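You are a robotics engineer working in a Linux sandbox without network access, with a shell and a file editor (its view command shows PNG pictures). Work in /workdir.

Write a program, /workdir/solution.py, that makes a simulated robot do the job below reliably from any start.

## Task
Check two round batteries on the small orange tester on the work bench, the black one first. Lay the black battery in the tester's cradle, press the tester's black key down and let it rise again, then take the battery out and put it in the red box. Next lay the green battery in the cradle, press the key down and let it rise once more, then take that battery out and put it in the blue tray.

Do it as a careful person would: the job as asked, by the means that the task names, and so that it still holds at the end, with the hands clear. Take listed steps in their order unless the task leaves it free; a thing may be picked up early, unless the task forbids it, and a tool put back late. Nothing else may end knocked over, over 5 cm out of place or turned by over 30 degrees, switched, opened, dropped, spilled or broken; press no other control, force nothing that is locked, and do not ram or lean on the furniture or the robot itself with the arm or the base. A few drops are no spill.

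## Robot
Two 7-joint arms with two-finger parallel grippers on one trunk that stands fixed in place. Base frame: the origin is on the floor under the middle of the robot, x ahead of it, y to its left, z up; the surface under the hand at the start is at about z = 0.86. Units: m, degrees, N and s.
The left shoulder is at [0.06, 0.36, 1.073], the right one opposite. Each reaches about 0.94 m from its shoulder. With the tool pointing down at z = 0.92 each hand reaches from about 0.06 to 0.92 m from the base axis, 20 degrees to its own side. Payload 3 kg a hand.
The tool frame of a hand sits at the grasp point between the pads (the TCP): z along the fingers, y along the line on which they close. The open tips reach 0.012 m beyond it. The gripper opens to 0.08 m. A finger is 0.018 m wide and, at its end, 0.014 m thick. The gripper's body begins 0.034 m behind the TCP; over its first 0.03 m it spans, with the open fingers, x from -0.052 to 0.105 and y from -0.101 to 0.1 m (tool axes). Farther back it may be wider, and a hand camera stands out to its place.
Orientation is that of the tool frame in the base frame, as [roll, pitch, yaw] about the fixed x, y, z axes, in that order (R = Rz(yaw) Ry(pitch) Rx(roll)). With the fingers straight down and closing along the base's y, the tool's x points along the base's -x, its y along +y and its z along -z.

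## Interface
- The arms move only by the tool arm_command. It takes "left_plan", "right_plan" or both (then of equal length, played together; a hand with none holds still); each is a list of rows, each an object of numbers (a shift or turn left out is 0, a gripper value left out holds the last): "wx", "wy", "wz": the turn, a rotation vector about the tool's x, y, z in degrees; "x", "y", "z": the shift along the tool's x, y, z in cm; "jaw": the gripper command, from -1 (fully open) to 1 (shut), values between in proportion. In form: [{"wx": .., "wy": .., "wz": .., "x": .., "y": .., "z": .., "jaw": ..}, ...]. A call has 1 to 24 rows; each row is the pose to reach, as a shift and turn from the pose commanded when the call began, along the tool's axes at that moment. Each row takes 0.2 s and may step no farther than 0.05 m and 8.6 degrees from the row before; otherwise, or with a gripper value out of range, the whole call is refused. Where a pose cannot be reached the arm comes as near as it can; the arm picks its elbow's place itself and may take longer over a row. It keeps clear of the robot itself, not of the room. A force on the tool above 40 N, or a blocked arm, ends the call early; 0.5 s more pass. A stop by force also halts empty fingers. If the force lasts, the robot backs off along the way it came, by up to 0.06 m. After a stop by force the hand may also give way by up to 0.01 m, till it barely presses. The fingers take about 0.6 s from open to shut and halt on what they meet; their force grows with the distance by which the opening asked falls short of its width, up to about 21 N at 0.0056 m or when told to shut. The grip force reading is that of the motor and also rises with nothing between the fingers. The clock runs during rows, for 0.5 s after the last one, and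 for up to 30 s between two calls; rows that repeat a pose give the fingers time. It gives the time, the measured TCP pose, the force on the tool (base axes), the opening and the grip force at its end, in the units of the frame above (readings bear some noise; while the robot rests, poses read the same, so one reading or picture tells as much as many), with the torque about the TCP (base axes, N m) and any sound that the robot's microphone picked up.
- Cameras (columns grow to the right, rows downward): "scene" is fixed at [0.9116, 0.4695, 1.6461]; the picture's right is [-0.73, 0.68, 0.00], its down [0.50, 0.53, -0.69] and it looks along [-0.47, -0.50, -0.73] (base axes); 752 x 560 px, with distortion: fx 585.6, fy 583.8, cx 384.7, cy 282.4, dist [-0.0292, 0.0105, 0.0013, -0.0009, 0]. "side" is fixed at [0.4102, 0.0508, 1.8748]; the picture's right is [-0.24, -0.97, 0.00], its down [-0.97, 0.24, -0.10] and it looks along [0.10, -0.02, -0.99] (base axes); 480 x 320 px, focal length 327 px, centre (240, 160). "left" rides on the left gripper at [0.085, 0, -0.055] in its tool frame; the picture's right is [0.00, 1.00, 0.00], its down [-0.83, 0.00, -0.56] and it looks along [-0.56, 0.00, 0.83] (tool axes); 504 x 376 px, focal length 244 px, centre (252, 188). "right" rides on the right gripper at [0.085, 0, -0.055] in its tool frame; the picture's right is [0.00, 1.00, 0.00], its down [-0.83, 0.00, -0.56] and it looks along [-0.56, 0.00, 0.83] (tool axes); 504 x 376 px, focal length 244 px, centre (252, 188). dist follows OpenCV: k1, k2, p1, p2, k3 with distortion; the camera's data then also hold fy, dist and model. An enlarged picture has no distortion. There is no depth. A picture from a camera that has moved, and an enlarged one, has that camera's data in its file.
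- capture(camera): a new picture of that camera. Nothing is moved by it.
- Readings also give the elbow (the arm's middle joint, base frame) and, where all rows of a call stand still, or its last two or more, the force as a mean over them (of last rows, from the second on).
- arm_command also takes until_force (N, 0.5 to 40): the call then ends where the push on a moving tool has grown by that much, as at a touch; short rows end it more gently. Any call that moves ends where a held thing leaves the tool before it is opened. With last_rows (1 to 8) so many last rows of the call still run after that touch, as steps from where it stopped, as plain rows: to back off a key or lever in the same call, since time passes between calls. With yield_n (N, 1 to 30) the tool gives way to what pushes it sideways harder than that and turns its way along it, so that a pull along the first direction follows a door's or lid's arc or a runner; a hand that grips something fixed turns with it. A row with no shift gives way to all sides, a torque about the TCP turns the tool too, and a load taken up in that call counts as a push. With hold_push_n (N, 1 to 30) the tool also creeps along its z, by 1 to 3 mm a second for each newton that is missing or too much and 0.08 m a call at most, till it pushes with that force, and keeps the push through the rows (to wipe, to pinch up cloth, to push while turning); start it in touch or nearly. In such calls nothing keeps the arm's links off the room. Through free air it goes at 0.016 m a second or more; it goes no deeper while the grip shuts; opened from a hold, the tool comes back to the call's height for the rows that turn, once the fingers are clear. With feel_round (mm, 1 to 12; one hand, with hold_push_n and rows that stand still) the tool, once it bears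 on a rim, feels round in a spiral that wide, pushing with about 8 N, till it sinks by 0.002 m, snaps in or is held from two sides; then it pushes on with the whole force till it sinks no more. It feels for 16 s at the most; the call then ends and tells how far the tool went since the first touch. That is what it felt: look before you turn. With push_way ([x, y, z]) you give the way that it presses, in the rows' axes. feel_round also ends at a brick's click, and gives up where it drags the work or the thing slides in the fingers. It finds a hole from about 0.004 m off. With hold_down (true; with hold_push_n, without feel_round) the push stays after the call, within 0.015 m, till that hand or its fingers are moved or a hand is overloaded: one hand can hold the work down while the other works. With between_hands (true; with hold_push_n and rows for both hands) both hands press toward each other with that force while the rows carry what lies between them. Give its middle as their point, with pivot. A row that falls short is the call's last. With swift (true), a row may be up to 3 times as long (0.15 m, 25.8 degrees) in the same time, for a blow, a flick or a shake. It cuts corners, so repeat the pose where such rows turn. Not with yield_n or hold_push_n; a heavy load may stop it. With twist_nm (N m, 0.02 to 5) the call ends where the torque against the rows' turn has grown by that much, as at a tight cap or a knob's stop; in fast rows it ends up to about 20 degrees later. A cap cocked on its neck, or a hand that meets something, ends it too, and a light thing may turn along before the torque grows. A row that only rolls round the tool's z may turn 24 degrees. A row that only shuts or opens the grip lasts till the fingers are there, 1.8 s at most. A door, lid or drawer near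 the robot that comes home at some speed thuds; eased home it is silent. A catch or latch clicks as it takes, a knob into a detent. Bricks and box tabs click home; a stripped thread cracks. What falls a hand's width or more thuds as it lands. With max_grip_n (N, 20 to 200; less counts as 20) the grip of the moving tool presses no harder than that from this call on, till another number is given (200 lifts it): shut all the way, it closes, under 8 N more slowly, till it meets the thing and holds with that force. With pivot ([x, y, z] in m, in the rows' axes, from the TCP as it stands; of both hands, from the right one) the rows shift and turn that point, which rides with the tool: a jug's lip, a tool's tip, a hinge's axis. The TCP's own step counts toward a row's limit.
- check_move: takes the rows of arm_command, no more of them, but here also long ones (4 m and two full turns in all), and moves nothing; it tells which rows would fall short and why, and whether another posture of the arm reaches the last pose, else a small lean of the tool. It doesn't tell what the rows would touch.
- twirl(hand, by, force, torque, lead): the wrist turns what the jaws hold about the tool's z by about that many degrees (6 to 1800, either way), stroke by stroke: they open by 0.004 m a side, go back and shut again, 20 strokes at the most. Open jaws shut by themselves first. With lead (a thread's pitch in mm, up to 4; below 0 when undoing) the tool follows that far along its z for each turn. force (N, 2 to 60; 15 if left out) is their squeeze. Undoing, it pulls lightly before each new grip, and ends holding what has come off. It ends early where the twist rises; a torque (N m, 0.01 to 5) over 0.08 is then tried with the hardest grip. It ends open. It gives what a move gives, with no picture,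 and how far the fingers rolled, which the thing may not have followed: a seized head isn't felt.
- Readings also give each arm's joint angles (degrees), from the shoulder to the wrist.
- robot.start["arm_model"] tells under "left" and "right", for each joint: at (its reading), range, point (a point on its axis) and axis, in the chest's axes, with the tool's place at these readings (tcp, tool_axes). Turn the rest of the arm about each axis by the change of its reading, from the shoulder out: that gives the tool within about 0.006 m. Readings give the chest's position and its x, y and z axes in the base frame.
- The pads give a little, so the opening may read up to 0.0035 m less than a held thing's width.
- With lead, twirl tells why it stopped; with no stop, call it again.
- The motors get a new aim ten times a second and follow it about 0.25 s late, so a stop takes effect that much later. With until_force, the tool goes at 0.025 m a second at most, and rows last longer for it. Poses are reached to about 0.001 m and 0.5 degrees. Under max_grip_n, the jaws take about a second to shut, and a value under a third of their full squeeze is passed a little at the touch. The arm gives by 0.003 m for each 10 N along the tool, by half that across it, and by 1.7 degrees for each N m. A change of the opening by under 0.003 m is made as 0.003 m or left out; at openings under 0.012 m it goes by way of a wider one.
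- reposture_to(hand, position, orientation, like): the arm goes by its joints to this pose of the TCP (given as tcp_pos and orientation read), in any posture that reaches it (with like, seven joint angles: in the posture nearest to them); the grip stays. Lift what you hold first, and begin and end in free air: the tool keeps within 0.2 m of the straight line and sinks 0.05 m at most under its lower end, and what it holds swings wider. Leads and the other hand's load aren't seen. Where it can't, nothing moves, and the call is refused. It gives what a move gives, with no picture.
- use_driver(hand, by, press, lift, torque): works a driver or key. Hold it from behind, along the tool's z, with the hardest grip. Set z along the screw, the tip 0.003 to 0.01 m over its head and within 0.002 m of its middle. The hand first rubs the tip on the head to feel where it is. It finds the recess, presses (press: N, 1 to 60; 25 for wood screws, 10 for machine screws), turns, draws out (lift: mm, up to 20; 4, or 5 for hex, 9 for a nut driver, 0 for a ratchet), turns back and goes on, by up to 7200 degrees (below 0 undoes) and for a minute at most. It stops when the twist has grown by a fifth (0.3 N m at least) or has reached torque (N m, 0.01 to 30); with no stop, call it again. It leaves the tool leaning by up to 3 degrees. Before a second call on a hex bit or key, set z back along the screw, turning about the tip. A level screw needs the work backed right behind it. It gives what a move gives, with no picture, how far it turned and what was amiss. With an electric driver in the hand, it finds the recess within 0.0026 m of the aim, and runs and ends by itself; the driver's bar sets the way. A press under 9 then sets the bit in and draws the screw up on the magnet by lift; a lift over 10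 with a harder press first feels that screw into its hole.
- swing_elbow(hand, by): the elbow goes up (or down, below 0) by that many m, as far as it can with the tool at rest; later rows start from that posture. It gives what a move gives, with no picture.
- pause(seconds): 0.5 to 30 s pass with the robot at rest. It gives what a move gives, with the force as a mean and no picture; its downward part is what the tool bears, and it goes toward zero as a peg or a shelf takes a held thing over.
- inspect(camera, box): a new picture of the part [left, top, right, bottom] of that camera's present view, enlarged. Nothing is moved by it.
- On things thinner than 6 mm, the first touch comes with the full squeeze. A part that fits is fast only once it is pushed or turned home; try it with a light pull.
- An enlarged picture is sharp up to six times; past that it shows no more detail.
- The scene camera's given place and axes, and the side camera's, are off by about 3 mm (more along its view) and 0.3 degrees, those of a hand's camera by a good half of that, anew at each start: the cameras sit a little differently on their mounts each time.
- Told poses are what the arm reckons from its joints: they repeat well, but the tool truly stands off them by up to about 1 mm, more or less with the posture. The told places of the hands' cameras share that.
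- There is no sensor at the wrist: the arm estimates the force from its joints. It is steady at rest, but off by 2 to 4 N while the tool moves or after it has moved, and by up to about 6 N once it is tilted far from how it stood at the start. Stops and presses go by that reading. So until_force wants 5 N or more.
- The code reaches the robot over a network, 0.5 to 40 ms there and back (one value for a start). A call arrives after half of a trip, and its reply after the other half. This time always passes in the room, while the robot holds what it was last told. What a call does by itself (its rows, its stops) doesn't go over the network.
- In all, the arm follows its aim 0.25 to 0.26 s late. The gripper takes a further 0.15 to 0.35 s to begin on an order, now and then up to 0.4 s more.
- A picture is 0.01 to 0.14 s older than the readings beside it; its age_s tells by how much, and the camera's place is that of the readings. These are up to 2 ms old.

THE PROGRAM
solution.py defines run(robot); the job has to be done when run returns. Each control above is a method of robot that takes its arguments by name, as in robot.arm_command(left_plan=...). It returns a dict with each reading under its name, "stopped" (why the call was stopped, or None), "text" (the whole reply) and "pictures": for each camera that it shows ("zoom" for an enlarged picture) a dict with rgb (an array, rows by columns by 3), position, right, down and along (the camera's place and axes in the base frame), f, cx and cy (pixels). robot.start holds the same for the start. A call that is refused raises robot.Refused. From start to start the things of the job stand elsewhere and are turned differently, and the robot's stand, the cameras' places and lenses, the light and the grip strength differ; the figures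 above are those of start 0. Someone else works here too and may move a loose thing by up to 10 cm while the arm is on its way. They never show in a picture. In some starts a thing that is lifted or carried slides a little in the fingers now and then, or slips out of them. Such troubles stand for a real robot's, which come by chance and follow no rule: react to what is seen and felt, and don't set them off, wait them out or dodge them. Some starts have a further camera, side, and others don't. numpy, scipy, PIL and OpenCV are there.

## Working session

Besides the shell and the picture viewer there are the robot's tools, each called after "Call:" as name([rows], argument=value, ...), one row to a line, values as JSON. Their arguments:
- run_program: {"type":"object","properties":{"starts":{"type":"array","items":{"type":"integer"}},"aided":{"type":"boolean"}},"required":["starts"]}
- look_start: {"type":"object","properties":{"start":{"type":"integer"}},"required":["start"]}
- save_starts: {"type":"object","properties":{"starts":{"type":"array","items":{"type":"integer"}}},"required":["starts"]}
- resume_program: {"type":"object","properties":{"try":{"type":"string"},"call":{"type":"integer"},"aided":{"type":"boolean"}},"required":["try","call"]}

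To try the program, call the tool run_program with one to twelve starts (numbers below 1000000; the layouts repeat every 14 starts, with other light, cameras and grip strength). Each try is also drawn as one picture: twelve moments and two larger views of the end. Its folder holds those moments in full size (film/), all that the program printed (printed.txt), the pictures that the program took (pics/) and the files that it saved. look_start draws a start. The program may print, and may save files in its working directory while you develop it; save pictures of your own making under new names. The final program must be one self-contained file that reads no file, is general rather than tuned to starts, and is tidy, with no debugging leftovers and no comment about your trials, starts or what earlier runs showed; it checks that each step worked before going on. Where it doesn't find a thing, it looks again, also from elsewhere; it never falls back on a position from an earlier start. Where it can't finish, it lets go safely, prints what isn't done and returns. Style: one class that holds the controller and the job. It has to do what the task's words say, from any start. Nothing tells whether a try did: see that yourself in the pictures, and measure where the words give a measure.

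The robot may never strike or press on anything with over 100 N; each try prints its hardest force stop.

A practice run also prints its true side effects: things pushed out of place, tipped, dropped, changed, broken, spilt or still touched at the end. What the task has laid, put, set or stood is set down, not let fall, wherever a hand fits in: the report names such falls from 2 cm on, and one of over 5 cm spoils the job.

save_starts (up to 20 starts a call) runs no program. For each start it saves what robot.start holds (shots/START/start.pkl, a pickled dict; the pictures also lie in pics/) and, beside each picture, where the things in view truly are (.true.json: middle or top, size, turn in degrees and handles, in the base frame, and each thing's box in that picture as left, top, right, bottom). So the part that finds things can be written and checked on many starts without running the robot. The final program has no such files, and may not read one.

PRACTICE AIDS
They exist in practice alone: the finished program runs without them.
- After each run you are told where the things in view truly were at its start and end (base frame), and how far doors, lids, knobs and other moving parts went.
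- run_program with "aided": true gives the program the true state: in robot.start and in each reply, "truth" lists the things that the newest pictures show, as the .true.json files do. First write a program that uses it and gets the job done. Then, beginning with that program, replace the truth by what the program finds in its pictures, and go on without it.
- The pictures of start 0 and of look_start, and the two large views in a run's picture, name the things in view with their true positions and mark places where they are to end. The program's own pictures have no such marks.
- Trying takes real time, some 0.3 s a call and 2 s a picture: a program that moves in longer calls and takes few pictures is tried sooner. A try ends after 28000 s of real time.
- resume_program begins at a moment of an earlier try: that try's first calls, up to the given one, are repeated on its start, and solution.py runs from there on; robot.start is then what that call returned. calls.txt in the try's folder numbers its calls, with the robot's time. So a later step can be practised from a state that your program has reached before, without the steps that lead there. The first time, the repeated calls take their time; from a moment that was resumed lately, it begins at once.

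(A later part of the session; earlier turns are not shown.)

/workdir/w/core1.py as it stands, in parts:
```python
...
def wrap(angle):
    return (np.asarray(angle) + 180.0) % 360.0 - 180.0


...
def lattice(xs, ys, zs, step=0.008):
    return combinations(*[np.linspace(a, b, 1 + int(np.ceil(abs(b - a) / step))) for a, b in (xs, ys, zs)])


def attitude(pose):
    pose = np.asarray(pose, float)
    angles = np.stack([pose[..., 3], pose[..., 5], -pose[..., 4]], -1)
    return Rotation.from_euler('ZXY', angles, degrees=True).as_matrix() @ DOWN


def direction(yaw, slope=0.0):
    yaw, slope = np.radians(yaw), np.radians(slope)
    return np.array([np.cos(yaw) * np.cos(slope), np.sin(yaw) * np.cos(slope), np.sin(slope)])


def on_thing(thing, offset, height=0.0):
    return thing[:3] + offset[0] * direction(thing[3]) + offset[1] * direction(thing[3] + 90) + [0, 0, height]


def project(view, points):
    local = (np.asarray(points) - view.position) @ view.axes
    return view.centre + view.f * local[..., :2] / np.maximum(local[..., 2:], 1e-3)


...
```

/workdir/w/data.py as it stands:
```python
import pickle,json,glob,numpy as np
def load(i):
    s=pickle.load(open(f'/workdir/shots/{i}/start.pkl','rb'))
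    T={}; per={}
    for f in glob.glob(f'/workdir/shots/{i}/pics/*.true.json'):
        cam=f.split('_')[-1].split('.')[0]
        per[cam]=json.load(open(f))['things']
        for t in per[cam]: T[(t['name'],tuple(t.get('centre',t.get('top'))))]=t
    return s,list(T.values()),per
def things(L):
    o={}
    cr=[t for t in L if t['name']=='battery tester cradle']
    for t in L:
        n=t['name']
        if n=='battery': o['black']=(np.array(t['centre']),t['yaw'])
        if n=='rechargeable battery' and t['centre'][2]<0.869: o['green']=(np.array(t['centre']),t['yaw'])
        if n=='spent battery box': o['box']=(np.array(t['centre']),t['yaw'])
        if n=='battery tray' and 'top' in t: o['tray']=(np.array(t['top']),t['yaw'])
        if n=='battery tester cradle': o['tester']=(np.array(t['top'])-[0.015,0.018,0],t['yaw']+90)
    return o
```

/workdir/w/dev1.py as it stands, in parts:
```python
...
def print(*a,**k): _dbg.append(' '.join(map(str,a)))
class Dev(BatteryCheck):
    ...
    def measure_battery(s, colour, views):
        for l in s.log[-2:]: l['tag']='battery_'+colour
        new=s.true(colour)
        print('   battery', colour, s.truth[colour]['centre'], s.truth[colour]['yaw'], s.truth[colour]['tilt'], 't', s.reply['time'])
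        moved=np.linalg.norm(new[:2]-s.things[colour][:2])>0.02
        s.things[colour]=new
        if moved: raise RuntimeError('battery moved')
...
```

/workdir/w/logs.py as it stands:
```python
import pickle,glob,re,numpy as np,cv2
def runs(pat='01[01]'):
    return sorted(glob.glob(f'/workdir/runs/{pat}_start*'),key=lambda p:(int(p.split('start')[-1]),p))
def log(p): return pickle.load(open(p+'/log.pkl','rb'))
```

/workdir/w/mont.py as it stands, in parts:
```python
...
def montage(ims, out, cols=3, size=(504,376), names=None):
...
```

```bash
cd /workdir && cat > w/eng.py <<'E'
from scipy.optimize import least_squares
from scipy.ndimage import gaussian_filter1d


def sample(image, pixels):
    flat = pixels.reshape(len(pixels), -1, 2).astype(np.float32)
    values = cv2.remap(image, flat, None, cv2.INTER_LINEAR, borderValue=(np.nan,) * 4)
    return values.reshape(pixels.shape[:-1] + image.shape[2:])


def pieces(*lines):
    """Cut (colour weights, polyline) pairs into straight pieces; seen from above, the weighted colour is higher on the left."""
    ends = np.concatenate([np.stack([line[:-1], line[1:]], 1) for _, line in lines])
    return ends, np.concatenate([np.tile(weights, (len(line) - 1, 1)) for weights, line in lines])


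def trace(view, ends, weights, reach):
    """Search across each piece for the edge that it stands for: its pixel, the normal there, and how clear it is."""
    pixels = project(view, ends)
    along = pixels[:, 1] - pixels[:, 0]
    normal = along[:, ::-1] * [1, -1] / np.maximum(np.linalg.norm(along, axis=1, keepdims=True), 1e-6)
    scale = view.f / np.linalg.norm(ends.mean(1) - view.position, axis=1)
    steps = np.linspace(-1, 1, 41)
    span = np.maximum(reach * scale, 3.0)
    across = (steps * span[:, None])[:, None, :, None] * normal[:, None, None]
    spots = pixels[:, None, None, 0] + np.linspace(0.05, 0.95, 8)[:, None, None] * along[:, None, None] + across
    profile = np.einsum('spkc,sc->sk', sample(view.rgb, spots), weights) / 8
    rise = np.array([gaussian_filter1d(row, max(1.0, 20 / width), order=1, mode='nearest') * max(1.0, 20 / width)
                     for row, width in zip(profile, span)])
    rise = np.nan_to_num(rise)
    best = (rise * (1 - 0.4 * steps ** 2))[:, 1:-1].argmax(1) + 1
    before, peak, after = (rise[np.arange(len(rise)), best + k] for k in (-1, 0, 1))
    shift = np.clip(0.5 * (before - after) / np.minimum(before - 2 * peak + after, -1e-9), -1, 1)
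    found = pixels.mean(1) + ((steps[best] + shift / 20) * span)[:, None] * normal
    return found, normal / np.hypot(0.5, 0.00015 * scale)[:, None], np.clip(peak / 8.0, 0, 1)


def fit(model, start, spread, views, reaches):
    """Move a model from its start, by about its spread, until its edges lie on those in the views."""
    start, spread = np.array(start, float), np.array(spread, float)
    moved = np.zeros(len(start))
    for reach in reaches:
        marks = [trace(view, *model(start + spread * moved, view), reach) for view in views]

        def misses(moved):
            return np.concatenate([((project(view, model(start + spread * moved, view)[0]).mean(1) - found) * normal).sum(1)
                                   for view, (found, normal, _) in zip(views, marks)])
        clear = np.concatenate([mark[2] for mark in marks])
        for width in (8.0, 4.0, 2.0, 1.5, 1.5):
            miss = misses(moved)
            slopes = np.stack([misses(moved + 0.01 * unit) - miss for unit in np.eye(len(moved))], 1) / 0.01
            trust = clear / (1 + (miss / width) ** 2) ** 2
            moved -= np.linalg.solve(slopes.T @ (trust[:, None] * slopes) + np.eye(len(moved)), slopes.T @ (trust * miss) + moved)
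    fit.last=(marks,misses(moved),clear)
    return start + spread * moved, np.mean(clear * (np.abs(misses(moved)) < 2.5))
E
cat > w/cal.py <<'E'
import sys; sys.path.insert(0,'/workdir/w')
from logs import *; from mont import montage
exec(open('/workdir/w/core1.py').read()+open('/workdir/w/eng.py').read())
C=pickle.load(open('/workdir/w/calib.pkl','rb'))
def TV(l):
    p=l['pic']; F=attitude(l['pose'])
    return SimpleNamespace(position=F.T@(np.array(p['position'])-l['pose'][:3]),axes=F.T@np.c_[p['right'],p['down'],p['along']],f=p['f'],centre=np.array([p['cx'],p['cy']]),rgb=p['rgb'].astype(np.float32))
if __name__=='__main__':
    v=TV(C[0]); print(v.position,v.axes); print([TV(c).position.round(4) for c in C[:4]])
    m=np.mean([c['pic']['rgb'] for c in C],0).astype(np.uint8)
    im=cv2.resize(C[6]['pic']['rgb'][130:330,:130,::-1],None,fx=5,fy=5,interpolation=cv2.INTER_CUBIC)
    cv2.imwrite('/workdir/w/a.png',np.hstack([im,cv2.resize(m[130:330,:130,::-1],None,fx=5,fy=5,interpolation=cv2.INTER_CUBIC)]))
    def back(u,axis,val):
        d=v.axes@np.r_[(np.array(u)-v.centre)/v.f,1]; return v.position+d*(val-v.position[axis])/d[axis]
    for u in [(38,168),(13,229),(40,272),(78,166),(74,272)]: print(u,back(u,0,0.009).round(4),back(u,2,-0.008).round(4))
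E
python w/cal.py
```

```text
[ 0.0851  0.0008 -0.0548] [[-5.000e-04 -8.260e-01 -5.636e-01]
 [ 1.000e+00  7.000e-04 -1.900e-03]
 [ 2.000e-03 -5.636e-01  8.260e-01]]
[array([ 0.0851,  0.0008, -0.0548]), array([ 0.0861,  0.0007, -0.0552]), array([ 0.0858,  0.0011, -0.0547]), array([ 0.0869,  0.    , -0.0553])]
(38, 168) [ 0.009  -0.0492  0.0104] [ 0.0305 -0.0351 -0.008 ]
(13, 229) [ 0.009  -0.0475 -0.0053] [ 0.0132 -0.0448 -0.008 ]
(40, 272) [ 0.009  -0.0384 -0.014 ] [-0.0021 -0.0441 -0.008 ]
(78, 166) [ 0.009  -0.0401  0.011 ] [ 0.031  -0.0283 -0.008 ]
(74, 272) [ 0.009  -0.0321 -0.014 ] [-0.0021 -0.0369 -0.008 ]
```

View /workdir/w/a.png

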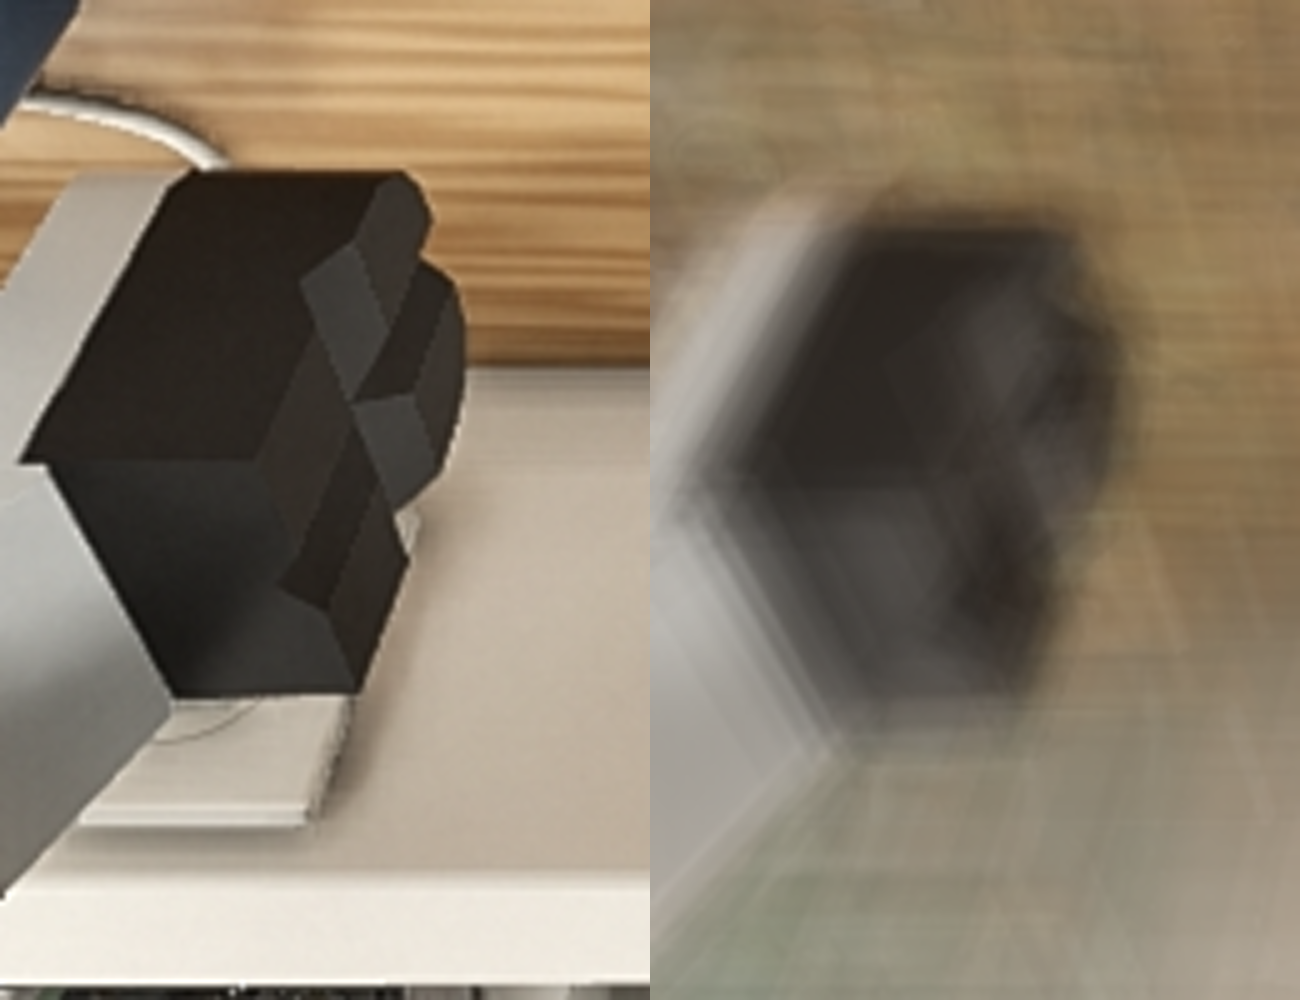

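```bash
cd /workdir && cat > w/cal2.py <<'E'
from cal import *
from data import load
RED=(1,0,0); GREY=(1/3,1/3,1/3)
def line(a,b,n): return np.linspace(a,b,n+1)
def pad_lines(g,gap=0.08):
    y=gap/2
    return [line((0.009,y+g[0],0.008),(0.009,y+g[1],-0.003),3), line((0.007,y+g[2],-0.0055),(-0.007,y+g[3],-0.0055),3), line((0.009,y+0.002,g[4]),(0.009,y+0.007,g[4]),2)]
def pad_model(g):
    def model(shift,view):
        L=pad_lines(g)
        return pieces(*[(GREY,l-shift) for l in L],*[(GREY,(l*[1,-1,1])[::-1]-shift) for l in L])
    return model
def draw(view,model,pose,k=2,marks=None):
    im=cv2.resize(np.clip(view.rgb,0,255).astype(np.uint8)[:,:,::-1],None,fx=k,fy=k,interpolation=cv2.INTER_CUBIC)
    for a,b in (project(view,model(pose,view)[0])+0.5)*k-0.5:
        cv2.line(im,tuple(np.rint(a*16).astype(int)),tuple(np.rint(b*16).astype(int)),(255,0,255),1,cv2.LINE_AA,4)
    if marks is not None:
        for f,c in zip(marks[0],marks[2]): cv2.circle(im,tuple(np.rint(((f+0.5)*k-0.5)*16).astype(int)),32,(0,int(255*c),255-int(255*c)),-1,cv2.LINE_AA,4)
    return im
if __name__=='__main__':
    S=[]
    for i in range(80):
        s=load(i)[0]
        for h in HANDS:
            R=Rotation.from_euler('xyz',s[h+'_orientation'],degrees=True).as_matrix(); p=s['pictures'][h]
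            S.append(SimpleNamespace(position=R.T@(np.array(p['position'])-s[h+'_tcp_pos']),axes=R.T@np.c_[p['right'],p['down'],p['along']],f=p['f'],centre=np.array([p['cx'],p['cy']]),rgb=p['rgb'].astype(np.float32)))
    Z=[TV(c) for c in C]
    for v in S+Z: v.centre=v.centre-0.5
    g=np.array([0.009,0.0078,0.0065,0.0065,0.0115])
    for it in range(4):
        R=[]
        for v in S+Z:
            e,q=fit(pad_model(g),np.zeros(3),[0.002]*3,[v],(0.006,0.003,0.0012)); R.append((e,q,fit.last[0][0]))
        E=np.array([r[0] for r in R]); Q=np.array([r[1] for r in R])
        print(it,g.round(5),'mean',(E.mean(0)*1e3).round(2),'zoom mean',(E[160:].mean(0)*1e3).round(2),'sd',(E.std(0)*1e3).round(2),'q',np.percentile(Q,[0,5,50]).round(2))
        def res(g): return np.concatenate([((project(v,pad_model(g)(r[0]-E.mean(0),v)[0]).mean(1)-r[2][0])*r[2][1]).sum(1)*r[2][2] for v,r in zip(S+Z,R)])
        s=least_squares(res,g,loss='cauchy',x_scale=1e-3,diff_step=1e-3); g=s.x; print('   rms',np.median(abs(s.fun)))
    D=np.array([E[160+2*i+k]-E[2*i+k] for i in range(19) for k in range(2)]); print('zoom-full',(D.mean(0)*1e3).round(2),(D.std(0)*1e3).round(2),(abs(D).max(0)*1e3).round(2))
    montage([draw((S+Z)[i],pad_model(g),E[i],2,R[i][2]) for i in list(np.argsort(Q[160:])[:4]+160)],'/workdir/w/a.png',cols=2,size=(800,597))
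E
cd w && time python cal2.py
```

```text
0 [0.009  0.0078 0.0065 0.0065 0.0115] mean [-0.11  0.13  1.53] zoom mean [-0.09  0.3   1.52] sd [1.98 1.21 1.72] q [0.38 0.56 0.75]
   rms 0.6633771095966559
1 [0.00918 0.00893 0.00795 0.00799 0.00955] mean [-0.13  0.13  0.37] zoom mean [0.09 0.22 0.12] sd [1.94 1.33 1.68] q [0.49 0.88 1.  ]
   rms 0.5348247155399468
2 [0.00912 0.0092  0.00827 0.00837 0.00926] mean [-0.02  0.12  0.02] zoom mean [ 0.23  0.22 -0.26] sd [1.94 1.35 1.71] q [0.5  0.89 1.  ]
   rms 0.4715076887499531
3 [0.00913 0.00922 0.00829 0.00839 0.00926] mean [ 0.    0.12 -0.  ] zoom mean [ 0.25  0.22 -0.28] sd [1.94 1.35 1.71] q [0.5  0.89 1.  ]
   rms 0.46954899105399156
zoom-full [-0.09  0.08 -0.  ] [0.1  0.12 0.07] [0.31 0.39 0.16]
real	0m12.238s
user	0m11.660s
sys	0m0.682s
```

View /workdir/w/a.png

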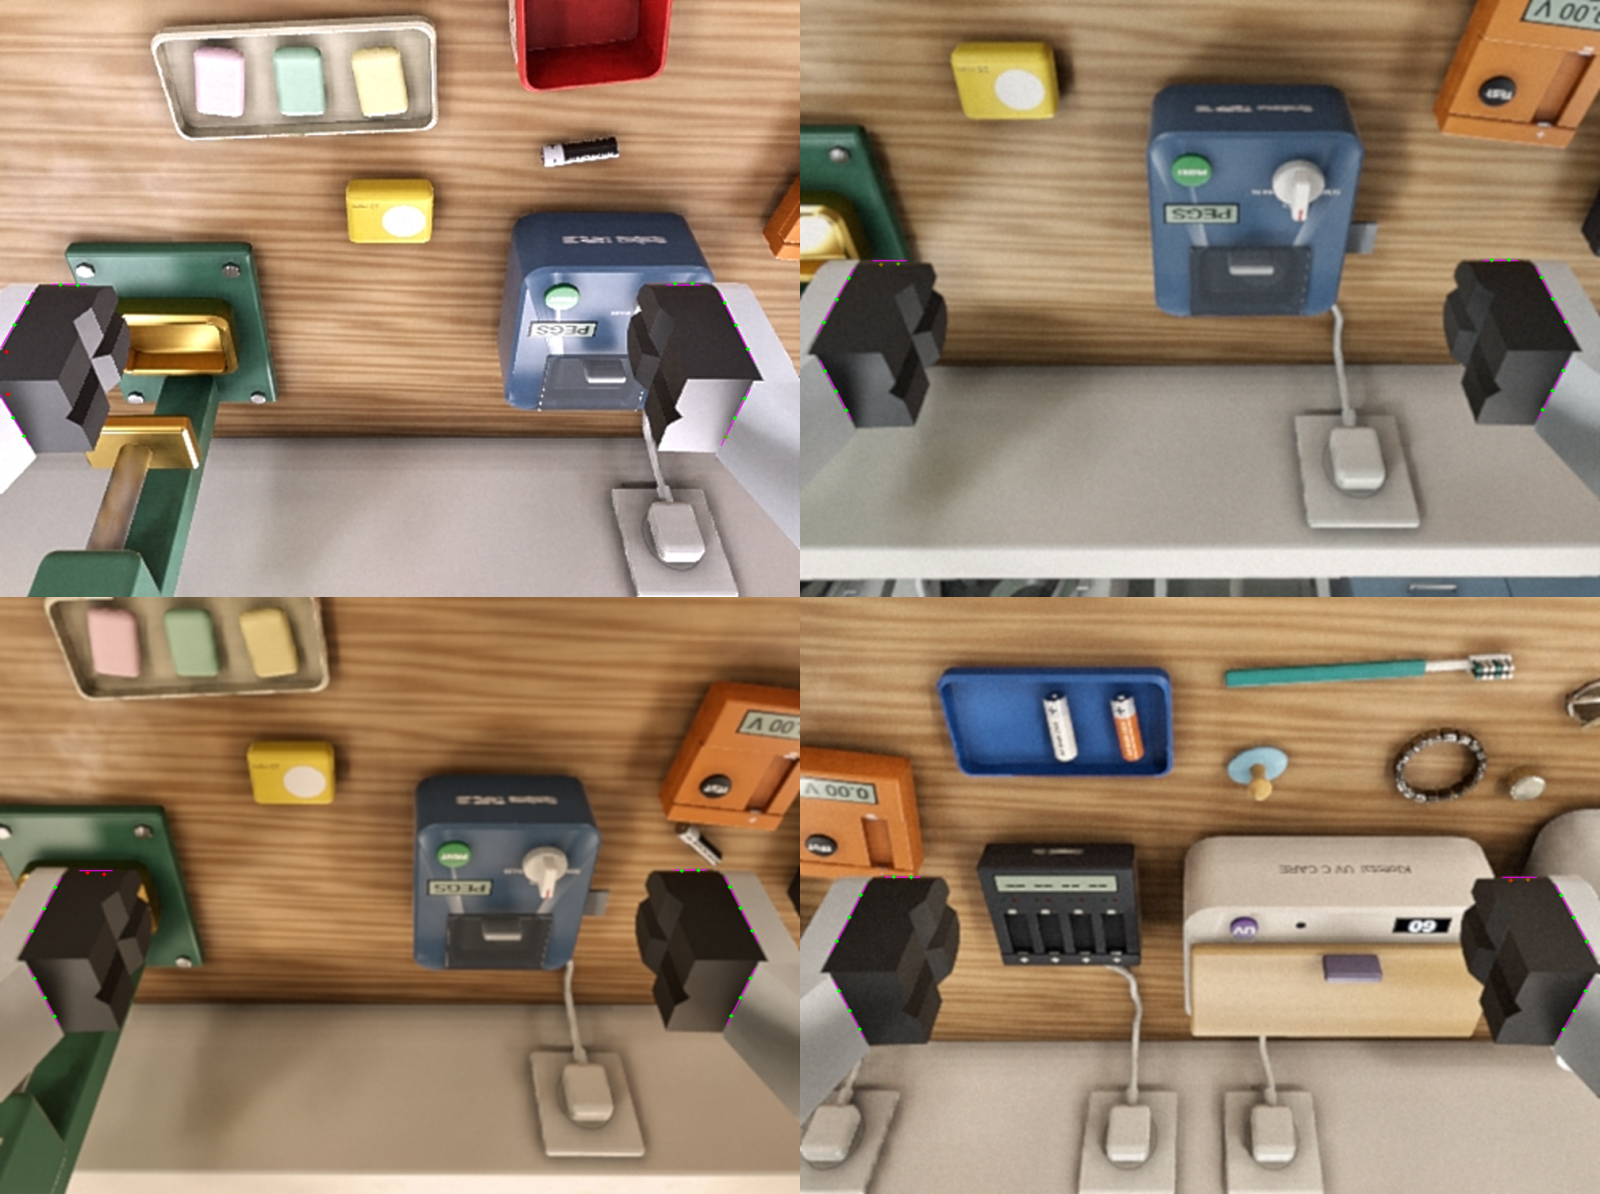

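```bash
cd /workdir && cat > w/ds.py <<'E'
from cal2 import *
import os
G=np.array([0.0092,0.0092,0.0083,0.0083,0.0093])
def dataset(p):
    L=log(p); err={}
    for h in HANDS:
        vs=[TV(l) for l in L if l['tag']=='survey0' and l['hand']==h]
        for v in vs: v.centre=v.centre-0.5
        err[h]=fit(pad_model(G),np.zeros(3),[0.002]*3,vs,(0.006,0.003,0.0012))[0]
    out=[]
    for l in L:
        if not l['hand'] or l['tag']=='calib': continue
        q=l['pic']; F=attitude(l['pose'])
        v=SimpleNamespace(position=np.array(q['position'])+F@err[l['hand']],axes=np.c_[q['right'],q['down'],q['along']],f=q['f'],centre=np.array([q['cx'],q['cy']])-0.5,rgb=q['rgb'],
            tag=l['tag'],hand=l['hand'],pose=l['pose'],gap=l['gap'],truth=l['truth'],held=l['held'],things=l['things'],time=l['time'])
        out.append(v)
    return out
def DS(p):
    f=p+'/ds.pkl'
    if not os.path.exists(f): pickle.dump(dataset(p),open(f,'wb'))
    D=pickle.load(open(f,'rb'))
    for v in D: v.rgb=v.rgb.astype(np.float32)
    return D
def true(T,name):
    if name in ('black','green'): t=T[name]; return np.r_[t['centre'], t['yaw'], 0]
    if name=='box': t=T['spent battery box']; return np.r_[t['centre'][:2],0.86,t['yaw'],0]
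    if name=='tray': t=T['battery tray']; return np.r_[t['top'][:2],0.86,t['yaw'],0]
    t=T['battery tester cradle']; p=np.r_[t['top'][:2],0.86,t['yaw']+90,0]; p[:3]=on_thing(p,-CRADLE)
    g=np.round(p[:2]/0.01)*0.01
    if np.abs(g-p[:2]).max()<0.0006: p[:2]=g
    return p
def rect(v,thing,z,half=(0.065,0.05),step=0.0002):
    xs=np.arange(-half[0],half[0]+1e-9,step); ys=np.arange(-half[1],half[1]+1e-9,step)
    P=thing[:3]+xs[None,:,None]*direction(thing[3])-ys[:,None,None]*direction(thing[3]+90)+[0,0,z]
    return sample(v.rgb,project(v,P))
E
cd w && python - <<'E'
from ds import *
A=[];B=[];K=[]
for p in runs():
    D=DS(p); v=[v for v in D if v.tag=='goal_tester'][0]; t=true(v.truth,'tester')
    A.append(rect(v,t,0.030)); B.append(rect(v,t,0.032))
    v=[v for v in D if v.tag=='survey0'][3]; K.append(rect(v,t,0.030))
def fin(A):
    m=np.nan_to_num(np.nanmedian(A,0)).astype(np.uint8)[:,:,::-1].copy()
    for x in range(-60,61,10): cv2.line(m,(325+x*5,0),(325+x*5,8),(255,0,255)); cv2.putText(m,str(x),(315+x*5,22),0,0.4,(255,0,255))
    for y in range(-40,41,10): cv2.line(m,(0,250-y*5),(8,250-y*5),(255,0,255)); cv2.putText(m,str(y),(10,254-y*5),0,0.4,(255,0,255))
    return m
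cv2.imwrite('a.png',np.vstack([np.hstack([fin(A),fin(B)]),np.hstack([fin(K),fin(A[:1])])]))
E
```

```text
(no output)
```

View /workdir/w/a.png

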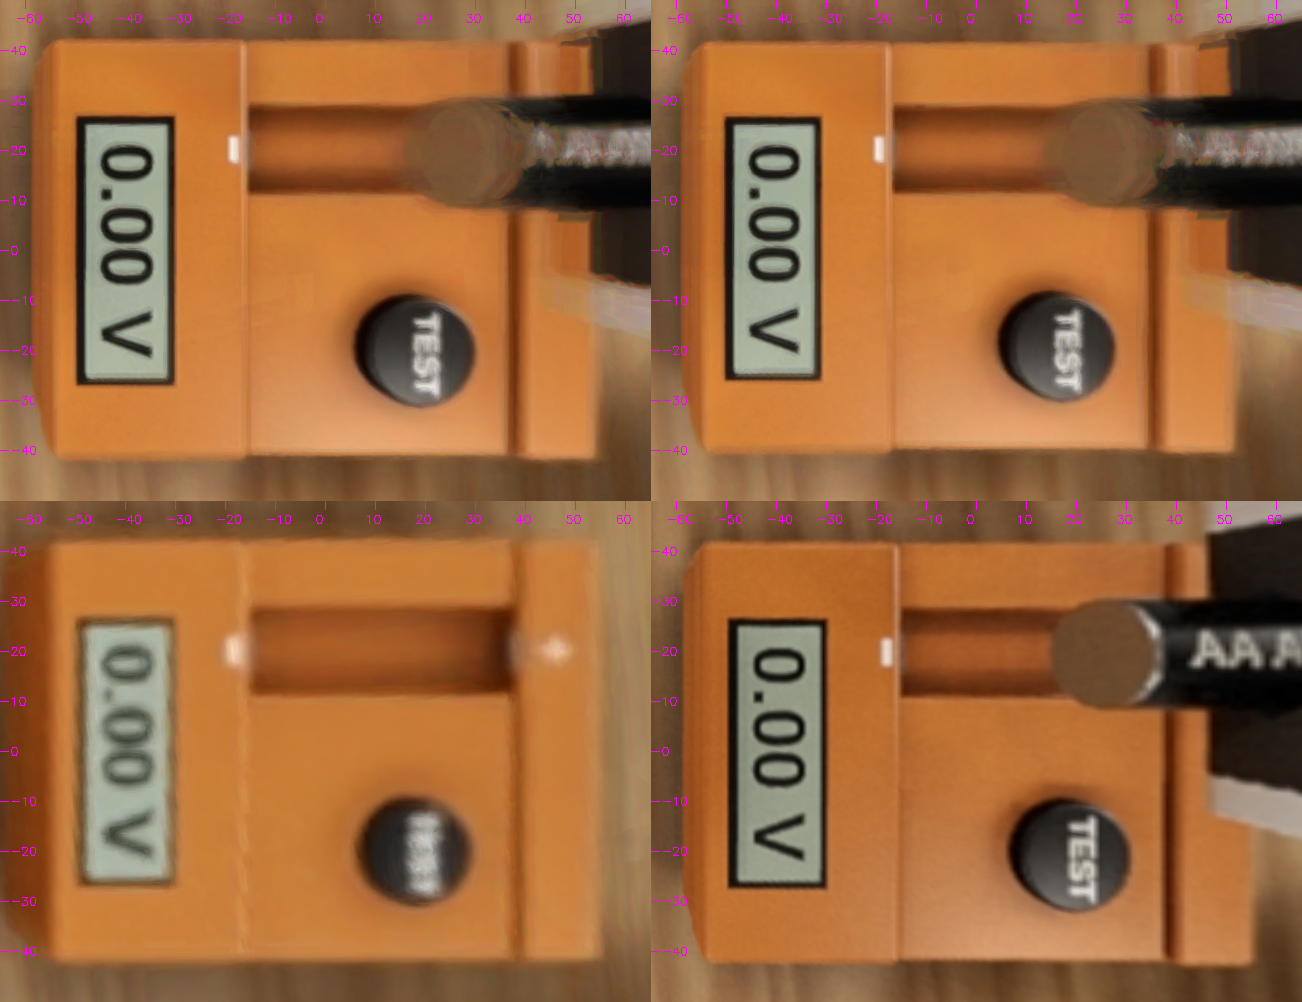

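```bash
cd /workdir/w && python - <<'E'
from ds import *
import warnings; warnings.simplefilter('ignore')
out={k:[] for k in ('box45','box0','tray16','tray0','black','green')}
for p in runs():
    D=DS(p)
    for v in D:
        if v.tag=='survey0':
            v.rgb[245:]=np.nan
            for n,z in (('box',45),('box',0),('tray',16),('tray',0)):
                t=true(D[7].truth,n); r=rect(v,t,z/1000,(0.08,0.055),0.00025)
                if np.isfinite(r).mean()>0.9: out[n+str(z)].append(r)
    for c in ('black','green'):
        v=[v for v in D if v.tag=='battery_'+c][1]
        if v.pose[4]<5: out[c].append(rect(v,true(v.truth,c),0.0,(0.04,0.0275),0.000125))
def fin(A,k):
    m=np.nan_to_num(np.nanmedian(A,0)).astype(np.uint8)[:,:,::-1].copy()
    for x in range(-70,71,10): cv2.line(m,(320+x*k,0),(320+x*k,8),(255,0,255)); cv2.putText(m,str(x),(310+x*k,22),0,0.4,(255,0,255))
    for y in range(-50,51,10): cv2.line(m,(0,220-y*k),(8,220-y*k),(255,0,255)); cv2.putText(m,str(y),(10,224-y*k),0,0.4,(255,0,255))
    return m
montage([fin(out[k],8 if k in('black','green') else 4) for k in out],'a.png',cols=2,size=(641,441))
E
```

```text
(no output)
```

View /workdir/w/a.png

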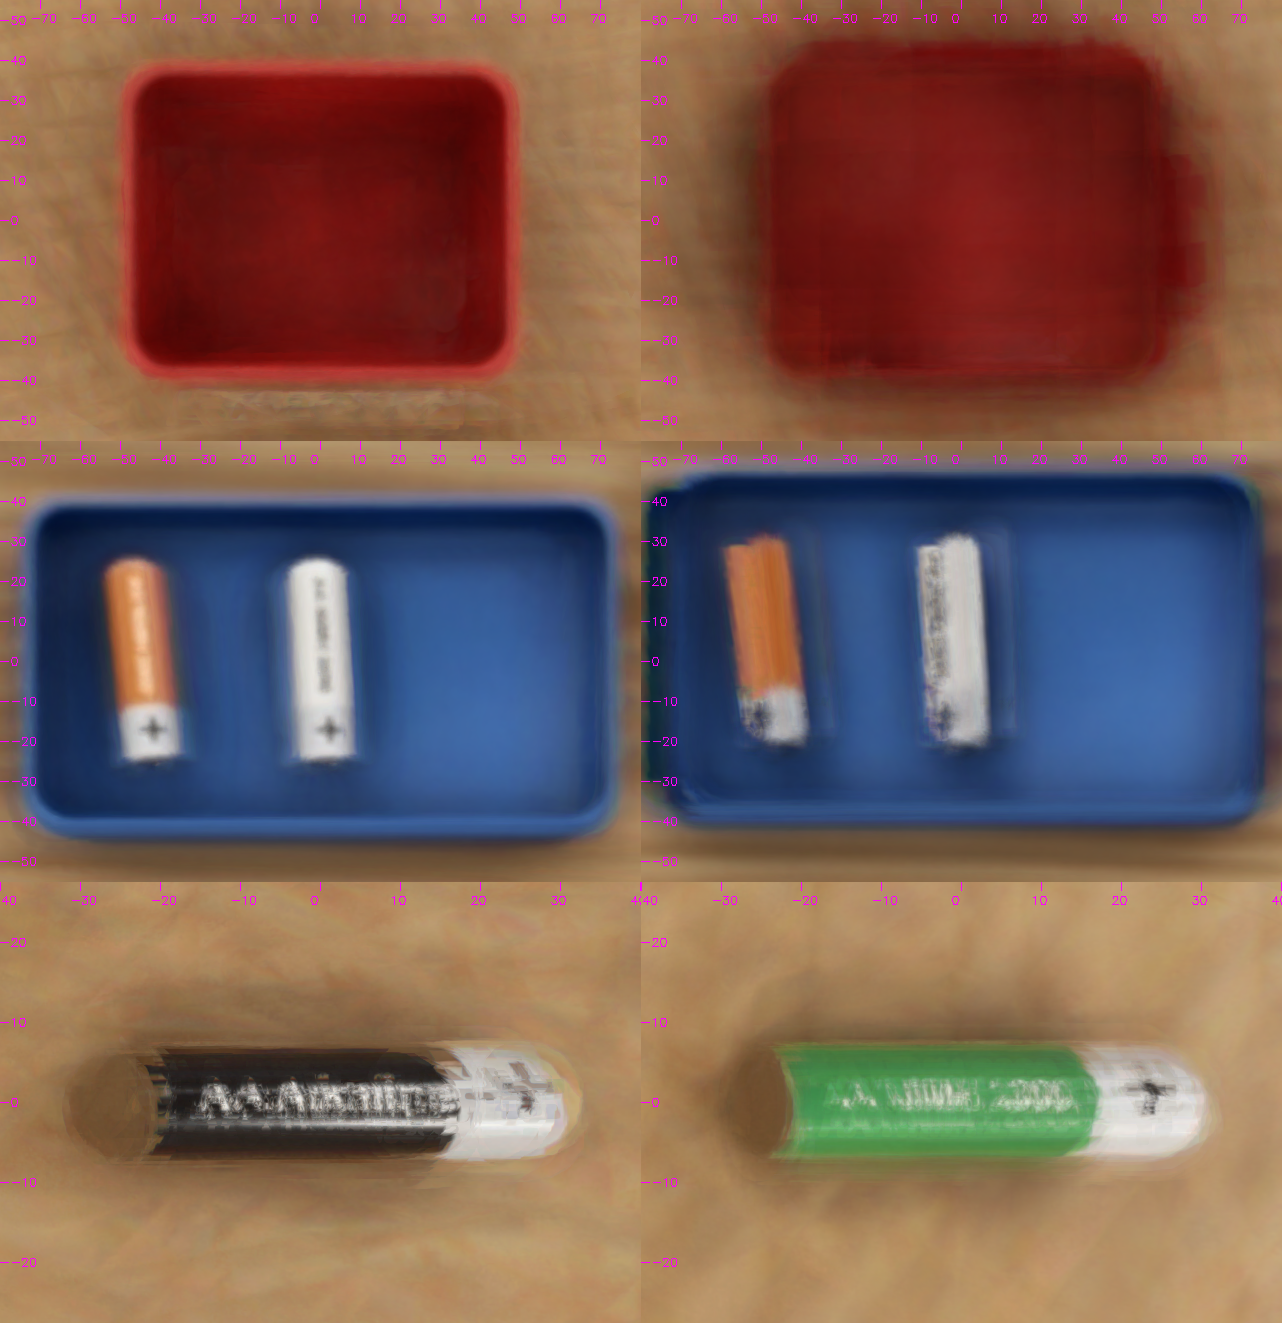

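```bash
cd /workdir/w && cat > vis.py <<'E'
RED, BLUE, GREY = np.array([1.0, 0, 0]), np.array([0, 0, 1.0]), np.ones(3) / 3
REDDISH, WARM = np.array([0.5, -1.0, 0]), np.array([1.0, 0, -1.0])
BENCH_COLOUR = np.array([175.0, 135.0, 90.0])
BAND, END_MINUS, END_PLUS, LOOK_RADIUS = 0.011, -0.0245, 0.0245, 0.007


def ramp(value, zero, one):
    return np.clip((value - zero) / (one - zero), 0, 1)


def colour_classes(rgb):
    light, a, b = np.moveaxis(cv2.cvtColor(np.clip(rgb / 255, 0, 1).astype(np.float32), cv2.COLOR_RGB2Lab), -1, 0)
    grey = ramp(np.hypot(a, b - 6), 19, 11)
    return dict(red=ramp(a, 12, 24) * ramp(a - 0.7 * b, 0, 8), blue=ramp(b, -8, -18),
                orange=ramp(a, 11, 19) * ramp(b, 33, 43), green=ramp(a, -3, -14) * ramp(b, 2, 12),
                grey=grey, dark=grey * ramp(light, 55, 30), white=grey * ramp(light, 40, 62))


def battery_looks(body):
    return [(body, 1, (-22, 9, -6, 6), None), ('white', 1, (14, 23, -5, 5), None),
            ('grey' if body == 'dark' else body, 0, (-34, 9, -14, 14), (-28, 9, -9, 9)),
            ('white', 0, (12, 34, -14, 14), (12, 28, -9, 9))]


LOOKS = {'black': battery_looks('dark'), 'green': battery_looks('green'),
         'tester': [('orange', 1, (-54, 54, -41, 41), None), ('orange', 0, (-49, -31, -26, 26), None),
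                    ('grey', 1, (11, 25, -27, -13), None), ('orange', 0, (-66, 66, -54, 54), (-57, 57, -45, 45))],
         'box': [('red', 1, (-49, 49, -39, 39), (-35, 35, -25, 25)), ('red', 0, (-60, 60, -50, 50), (-51, 51, -41, 41))],
         'tray': [('blue', 1, (-74, 74, -41, 41), (-62, 62, -30, 30)), ('blue', 0, (-85, 85, -53, 53), (-76, 76, -44, 44))]}


def top_view(views, points):
    """The colours at the points, taken mostly from the views that look most steeply and closely at them."""
    total, weight = 0.0, 1e-12
    for view in views:
        pixels = project(view, points)
        colours = sample(view.rgb, pixels)
        rays = view.position - points
        share = rays[..., 2] ** 8 / np.sum(rays ** 2, -1) ** 6 * np.isfinite(colours[..., 0]) * (pixels[..., 1] < view.tips)
        total, weight = total + np.nan_to_num(colours) * share[..., None], weight + share
    return total / weight[..., None]


def search(name, views, area, heights, cell=0.002):
    """The place and turn in the area at which the views look most like the thing, with a score from 0 to 1."""
    parts = LOOKS[name]
    reach = int(max(np.hypot(*np.abs(box).reshape(2, 2).max(1)) for _, _, box, _ in parts) / 1000 / cell) + 1
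    offsets = 1000 * cell * (np.indices((2 * reach + 1,) * 2) - reach)
    xs, ys = (np.arange(low - reach * cell, high + reach * cell, cell) for low, high in area)
    best = (-1.0, None)
    for height in heights:
        classes = colour_classes(top_view(views, np.stack(np.meshgrid(xs, ys, [height], indexing='ij'), -1)[:, :, 0]))
        for yaw in range(0, 360, 6):
            u, v = (np.tensordot(direction(yaw + turn)[:2], offsets, 1) for turn in (0, 90))

            def inside(box):
                return ramp(np.minimum(np.minimum(u - box[0], box[1] - u), np.minimum(v - box[2], box[3] - v)), -1, 1)
            score = 1.0
            for colour, wanted, box, hole in parts:
                kernel = inside(box) * (1 - inside(hole) if hole else 1)
                share = cv2.filter2D(classes[colour], -1, (kernel / kernel.sum()).astype(np.float32))[reach:-reach, reach:-reach]
                score = score * (share if wanted else 1 - share)
            i, j = np.unravel_index(score.argmax(), score.shape)
            if search.debug is not None: search.debug.append((xs[reach:-reach],ys[reach:-reach],score))
            if score[i, j] > best[0]:
                best = (score[i, j], np.array([xs[i + reach], ys[j + reach], height, yaw, 0.0]))
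    return best[::-1]
search.debug=None


def rectangle(size, centre=(0, 0), corner=0.012):
    """The sides of a rectangle, short of its corners, anticlockwise in four pieces each."""
    x, y = np.divide(size, 2)
    sides = [((-x + corner, -y), (x - corner, -y)), ((x, -y + corner), (x, y - corner))]
    return [centre + sign * np.linspace(a, b, 5) for sign in (1, -1) for a, b in sides]


def outline(thing, view, weights, lines, low, high):
    """The outline of an upright wall: its foot where it faces the camera, and its top elsewhere."""
    axes = np.array([direction(thing[3]), direction(thing[3] + 90)])
    ends, weights = pieces(*[(weights, thing[:3] + line @ axes) for line in lines])
    facing = np.cross(ends[:, 1] - ends[:, 0], view.position - ends[:, 0])[:, 2] < 0
    ends[..., 2] += np.where(facing, low, high)[:, None]
    return ends, weights


KEY_RADIUS, DISPLAY = 0.011, np.array([-0.040, 0.0, 0.0196, 0.0536])
def tester_edges(thing, view):
    key = KEY + KEY_RADIUS * direction(np.linspace(0, 360, 13), np.zeros(13))[:2].T
    parts = [outline(thing, view, -WARM, rectangle(DISPLAY[2:], DISPLAY[:2], 0.002), TESTER_HEIGHT, TESTER_HEIGHT),
             outline(thing, view, -WARM, [key], WALL_HEIGHT, KEY_HEIGHT)]
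    return [np.concatenate(part) for part in zip(*parts)]


def container_edges(name):
    kind = CONTAINERS[name]
    return lambda thing, view: outline(thing, view, kind['tint'], rectangle(kind['size']), 0.002, kind['height'] - 0.001)
CONTAINERS['box']['tint'], CONTAINERS['tray']['tint'] = REDDISH, -WARM


def battery_edges(battery, view):
    axis, ray = direction(battery[3], battery[4]), view.position - battery[:3]
    ray -= (ray @ axis) * axis
    facing = ray / np.linalg.norm(ray)
    limb = np.arccos(LOOK_RADIUS / np.linalg.norm(ray))

    def curve(along, around):
        along, around = (np.reshape(values, (-1, 1)) for values in (along, around))
        return battery[:3] + along * axis + LOOK_RADIUS * (np.cos(around) * facing + np.sin(around) * np.cross(facing, axis))
    body, band, arc = np.linspace(-0.023, 0.009, 6), np.linspace(0.013, 0.023, 3), np.linspace(-1.2, 1.2, 7)
    return pieces((RED, curve(body, limb)), (-RED, curve(body, -limb)), (-BLUE, curve(band, limb)), (BLUE, curve(band, -limb)),
                  (RED, curve(END_MINUS, arc)), (-RED, curve(BAND, arc)), (BLUE, curve(END_PLUS, arc)))
E
cat > tv.py <<'E'
from ds import *
import warnings,time; warnings.simplefilter('ignore')
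CRADLE=np.array([0.012,0.020]); KEY=np.array([0.018,-0.020])
exec(open('/workdir/w/vis.py').read())
def DV(p):
    D=DS(p)
    for v in D:
        v.tips=project(v,v.pose[:3]+attitude(v.pose)@[0.009,0,0.012])[1]
    for h in HANDS:
        P=lattice((0.35,0.75),(-0.4,0.4),(0.86,0.86),0.01)[None]
        c=np.concatenate([sample(v.rgb,project(v,P))[0][project(v,P)[0,:,1]<v.tips] for v in D if v.tag=='survey0' and v.hand==h])
        g=(BENCH_COLOUR/np.nanmedian(c,0)).astype(np.float32)
        for v in D:
            if v.hand==h: v.rgb*=g
    return D
AREA=((0.27,0.95),(-0.5,0.5))
if __name__=='__main__':
    ims=[]
    for p in runs()[int(sys.argv[1]):int(sys.argv[2])]:
        D=DV(p); S=[v for v in D if v.tag=='survey0']; T=S[-1].truth; t0=time.time(); line=p.split('_')[-1]
        for n,hs in (('black',[0.87]),('green',[0.87]),('tester',[0.89]),('box',[0.905]),('tray',[0.876])):
            search.debug=[]
            q,s=search(n,S,AREA,hs); t=true(T,n)
            xs,ys,_=search.debug[0]; m=np.max([d[2] for d in search.debug],0); far=np.hypot(xs[:,None]-t[0],ys[None]-t[1])>(0.04 if n in('black','green') else 0.1)
            i,j=np.unravel_index((m*far).argmax(),m.shape)
            dy=wrap(q[3]-t[3]) if n not in CONTAINERS else wrap(2*(q[3]-t[3]))/2
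            line+=f' | {n} {s:.2f}/{m[i,j]:.2f} {1e3*np.linalg.norm(q[:2]-t[:2]):.0f}mm {dy:.0f}'
        print(line,round(time.time()-t0,1),flush=True)
        xs,ys=np.arange(0.25,1.0,0.002),np.arange(-0.55,0.55,0.002)
        ims.append(np.clip(top_view(S,np.stack(np.meshgrid(xs,ys,[0.87],indexing='ij'),-1)[:,:,0]),0,255).astype(np.uint8)[::-1,::-1,::-1].copy())
    montage(ims[:6],'a.png',cols=3,size=(550,375))
E
python tv.py 0 19
```

```text
start0 | black 0.68/0.41 3mm 2 | green 0.97/0.31 1mm 2 | tester 0.65/0.12 0mm 2 | box 0.88/0.10 1mm -1 | tray 0.95/0.31 0mm 0 11.4
start1 | black 0.41/0.41 501mm -76 | green 0.90/0.29 2mm 0 | tester 0.62/0.05 0mm 2 | box 0.78/0.16 1mm 3 | tray 0.97/0.31 0mm 0 11.0
start2 | black 0.53/0.31 1mm -2 | green 0.95/0.36 1mm -1 | tester 0.61/0.05 0mm 2 | box 0.67/0.19 28mm 88 | tray 0.97/0.31 0mm 0 10.8
start3 | black 0.59/0.40 2mm -1 | green 0.91/0.35 2mm -1 | tester 0.62/0.05 2mm 2 | box 0.68/0.17 11mm 87 | tray 0.98/0.31 2mm 0 10.6
start4 | black 0.43/0.29 1mm -3 | green 0.89/0.31 1mm 0 | tester 0.57/0.10 2mm 2 | box 0.97/0.08 2mm -1 | tray 0.94/0.30 2mm 0 10.9
start5 | black 0.64/0.37 1mm -1 | green 0.86/0.42 1mm -1 | tester 0.60/0.09 2mm 2 | box 0.89/0.11 0mm -3 | tray 0.96/0.32 3mm 0 11.3
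start6 | black 0.63/0.31 3mm 3 | green 0.90/0.31 1mm -1 | tester 0.40/0.06 2mm 2 | box 0.82/0.16 1mm 0 | tray 0.96/0.31 0mm 0 11.2
start7 | black 0.53/0.31 3mm -4 | green 0.96/0.32 1mm -2 | tester 0.59/0.06 2mm -4 | box 0.94/0.08 1mm 3 | tray 0.95/0.31 2mm 0 11.2
start8 | black 0.47/0.31 2mm -4 | green 0.89/0.40 1mm -4 | tester 0.73/0.06 0mm 2 | box 0.64/0.21 30mm 84 | tray 0.98/0.31 2mm 0 10.8
start9 | black 0.60/0.33 0mm 1 | green 0.92/0.38 1mm 1 | tester 0.74/0.05 2mm 2 | box 0.72/0.19 16mm -1 | tray 0.98/0.31 2mm 0 9.6
start10 | black 0.50/0.30 1mm -2 | green 0.92/0.32 1mm 1 | tester 0.62/0.05 0mm 2 | box 0.81/0.13 3mm -2 | tray 0.97/0.31 2mm 0 9.7
start11 | black 0.55/0.34 1mm -4 | green 0.93/0.41 2mm -1 | tester 0.67/0.06 2mm 2 | box 0.80/0.18 1mm 1 | tray 0.98/0.31 2mm 0 10.5
start12 | black 0.59/0.34 2mm 2 | green 0.92/0.27 1mm -2 | tester 0.63/0.04 0mm 2 | box 0.97/0.08 1mm -2 | tray 0.97/0.31 2mm 0 10.7
start13 | black 0.57/0.35 1mm 0 | green 0.87/0.31 1mm -4 | tester 0.56/0.06 0mm 2 | box 0.70/0.12 1mm 1 | tray 0.96/0.31 0mm 0 10.3
start14 | black 0.58/0.36 3mm 2 | green 0.96/0.35 1mm 2 | tester 0.64/0.07 2mm 2 | box 0.87/0.10 1mm -1 | tray 0.97/0.36 3mm 0 10.3
start15 | black 0.46/0.36 5mm 14 | green 0.91/0.42 2mm 0 | tester 0.65/0.07 0mm 2 | box 0.82/0.13 1mm -3 | tray 0.97/0.35 0mm 0 10.3
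start16 | black 0.58/0.35 1mm -2 | green 0.93/0.38 1mm -1 | tester 0.60/0.05 0mm 2 | box 0.67/0.19 26mm 88 | tray 0.97/0.31 0mm 0 11.0
start17 | black 0.53/0.34 2mm -1 | green 0.92/0.39 3mm -1 | tester 0.70/0.04 0mm 2 | box 0.67/0.18 11mm 87 | tray 0.98/0.31 0mm 0 9.5
start18 | black 0.60/0.35 1mm -3 | green 0.92/0.36 1mm 0 | tester 0.65/0.05 2mm 2 | box 0.96/0.08 0mm -1 | tray 0.98/0.31 2mm 0 9.3
```

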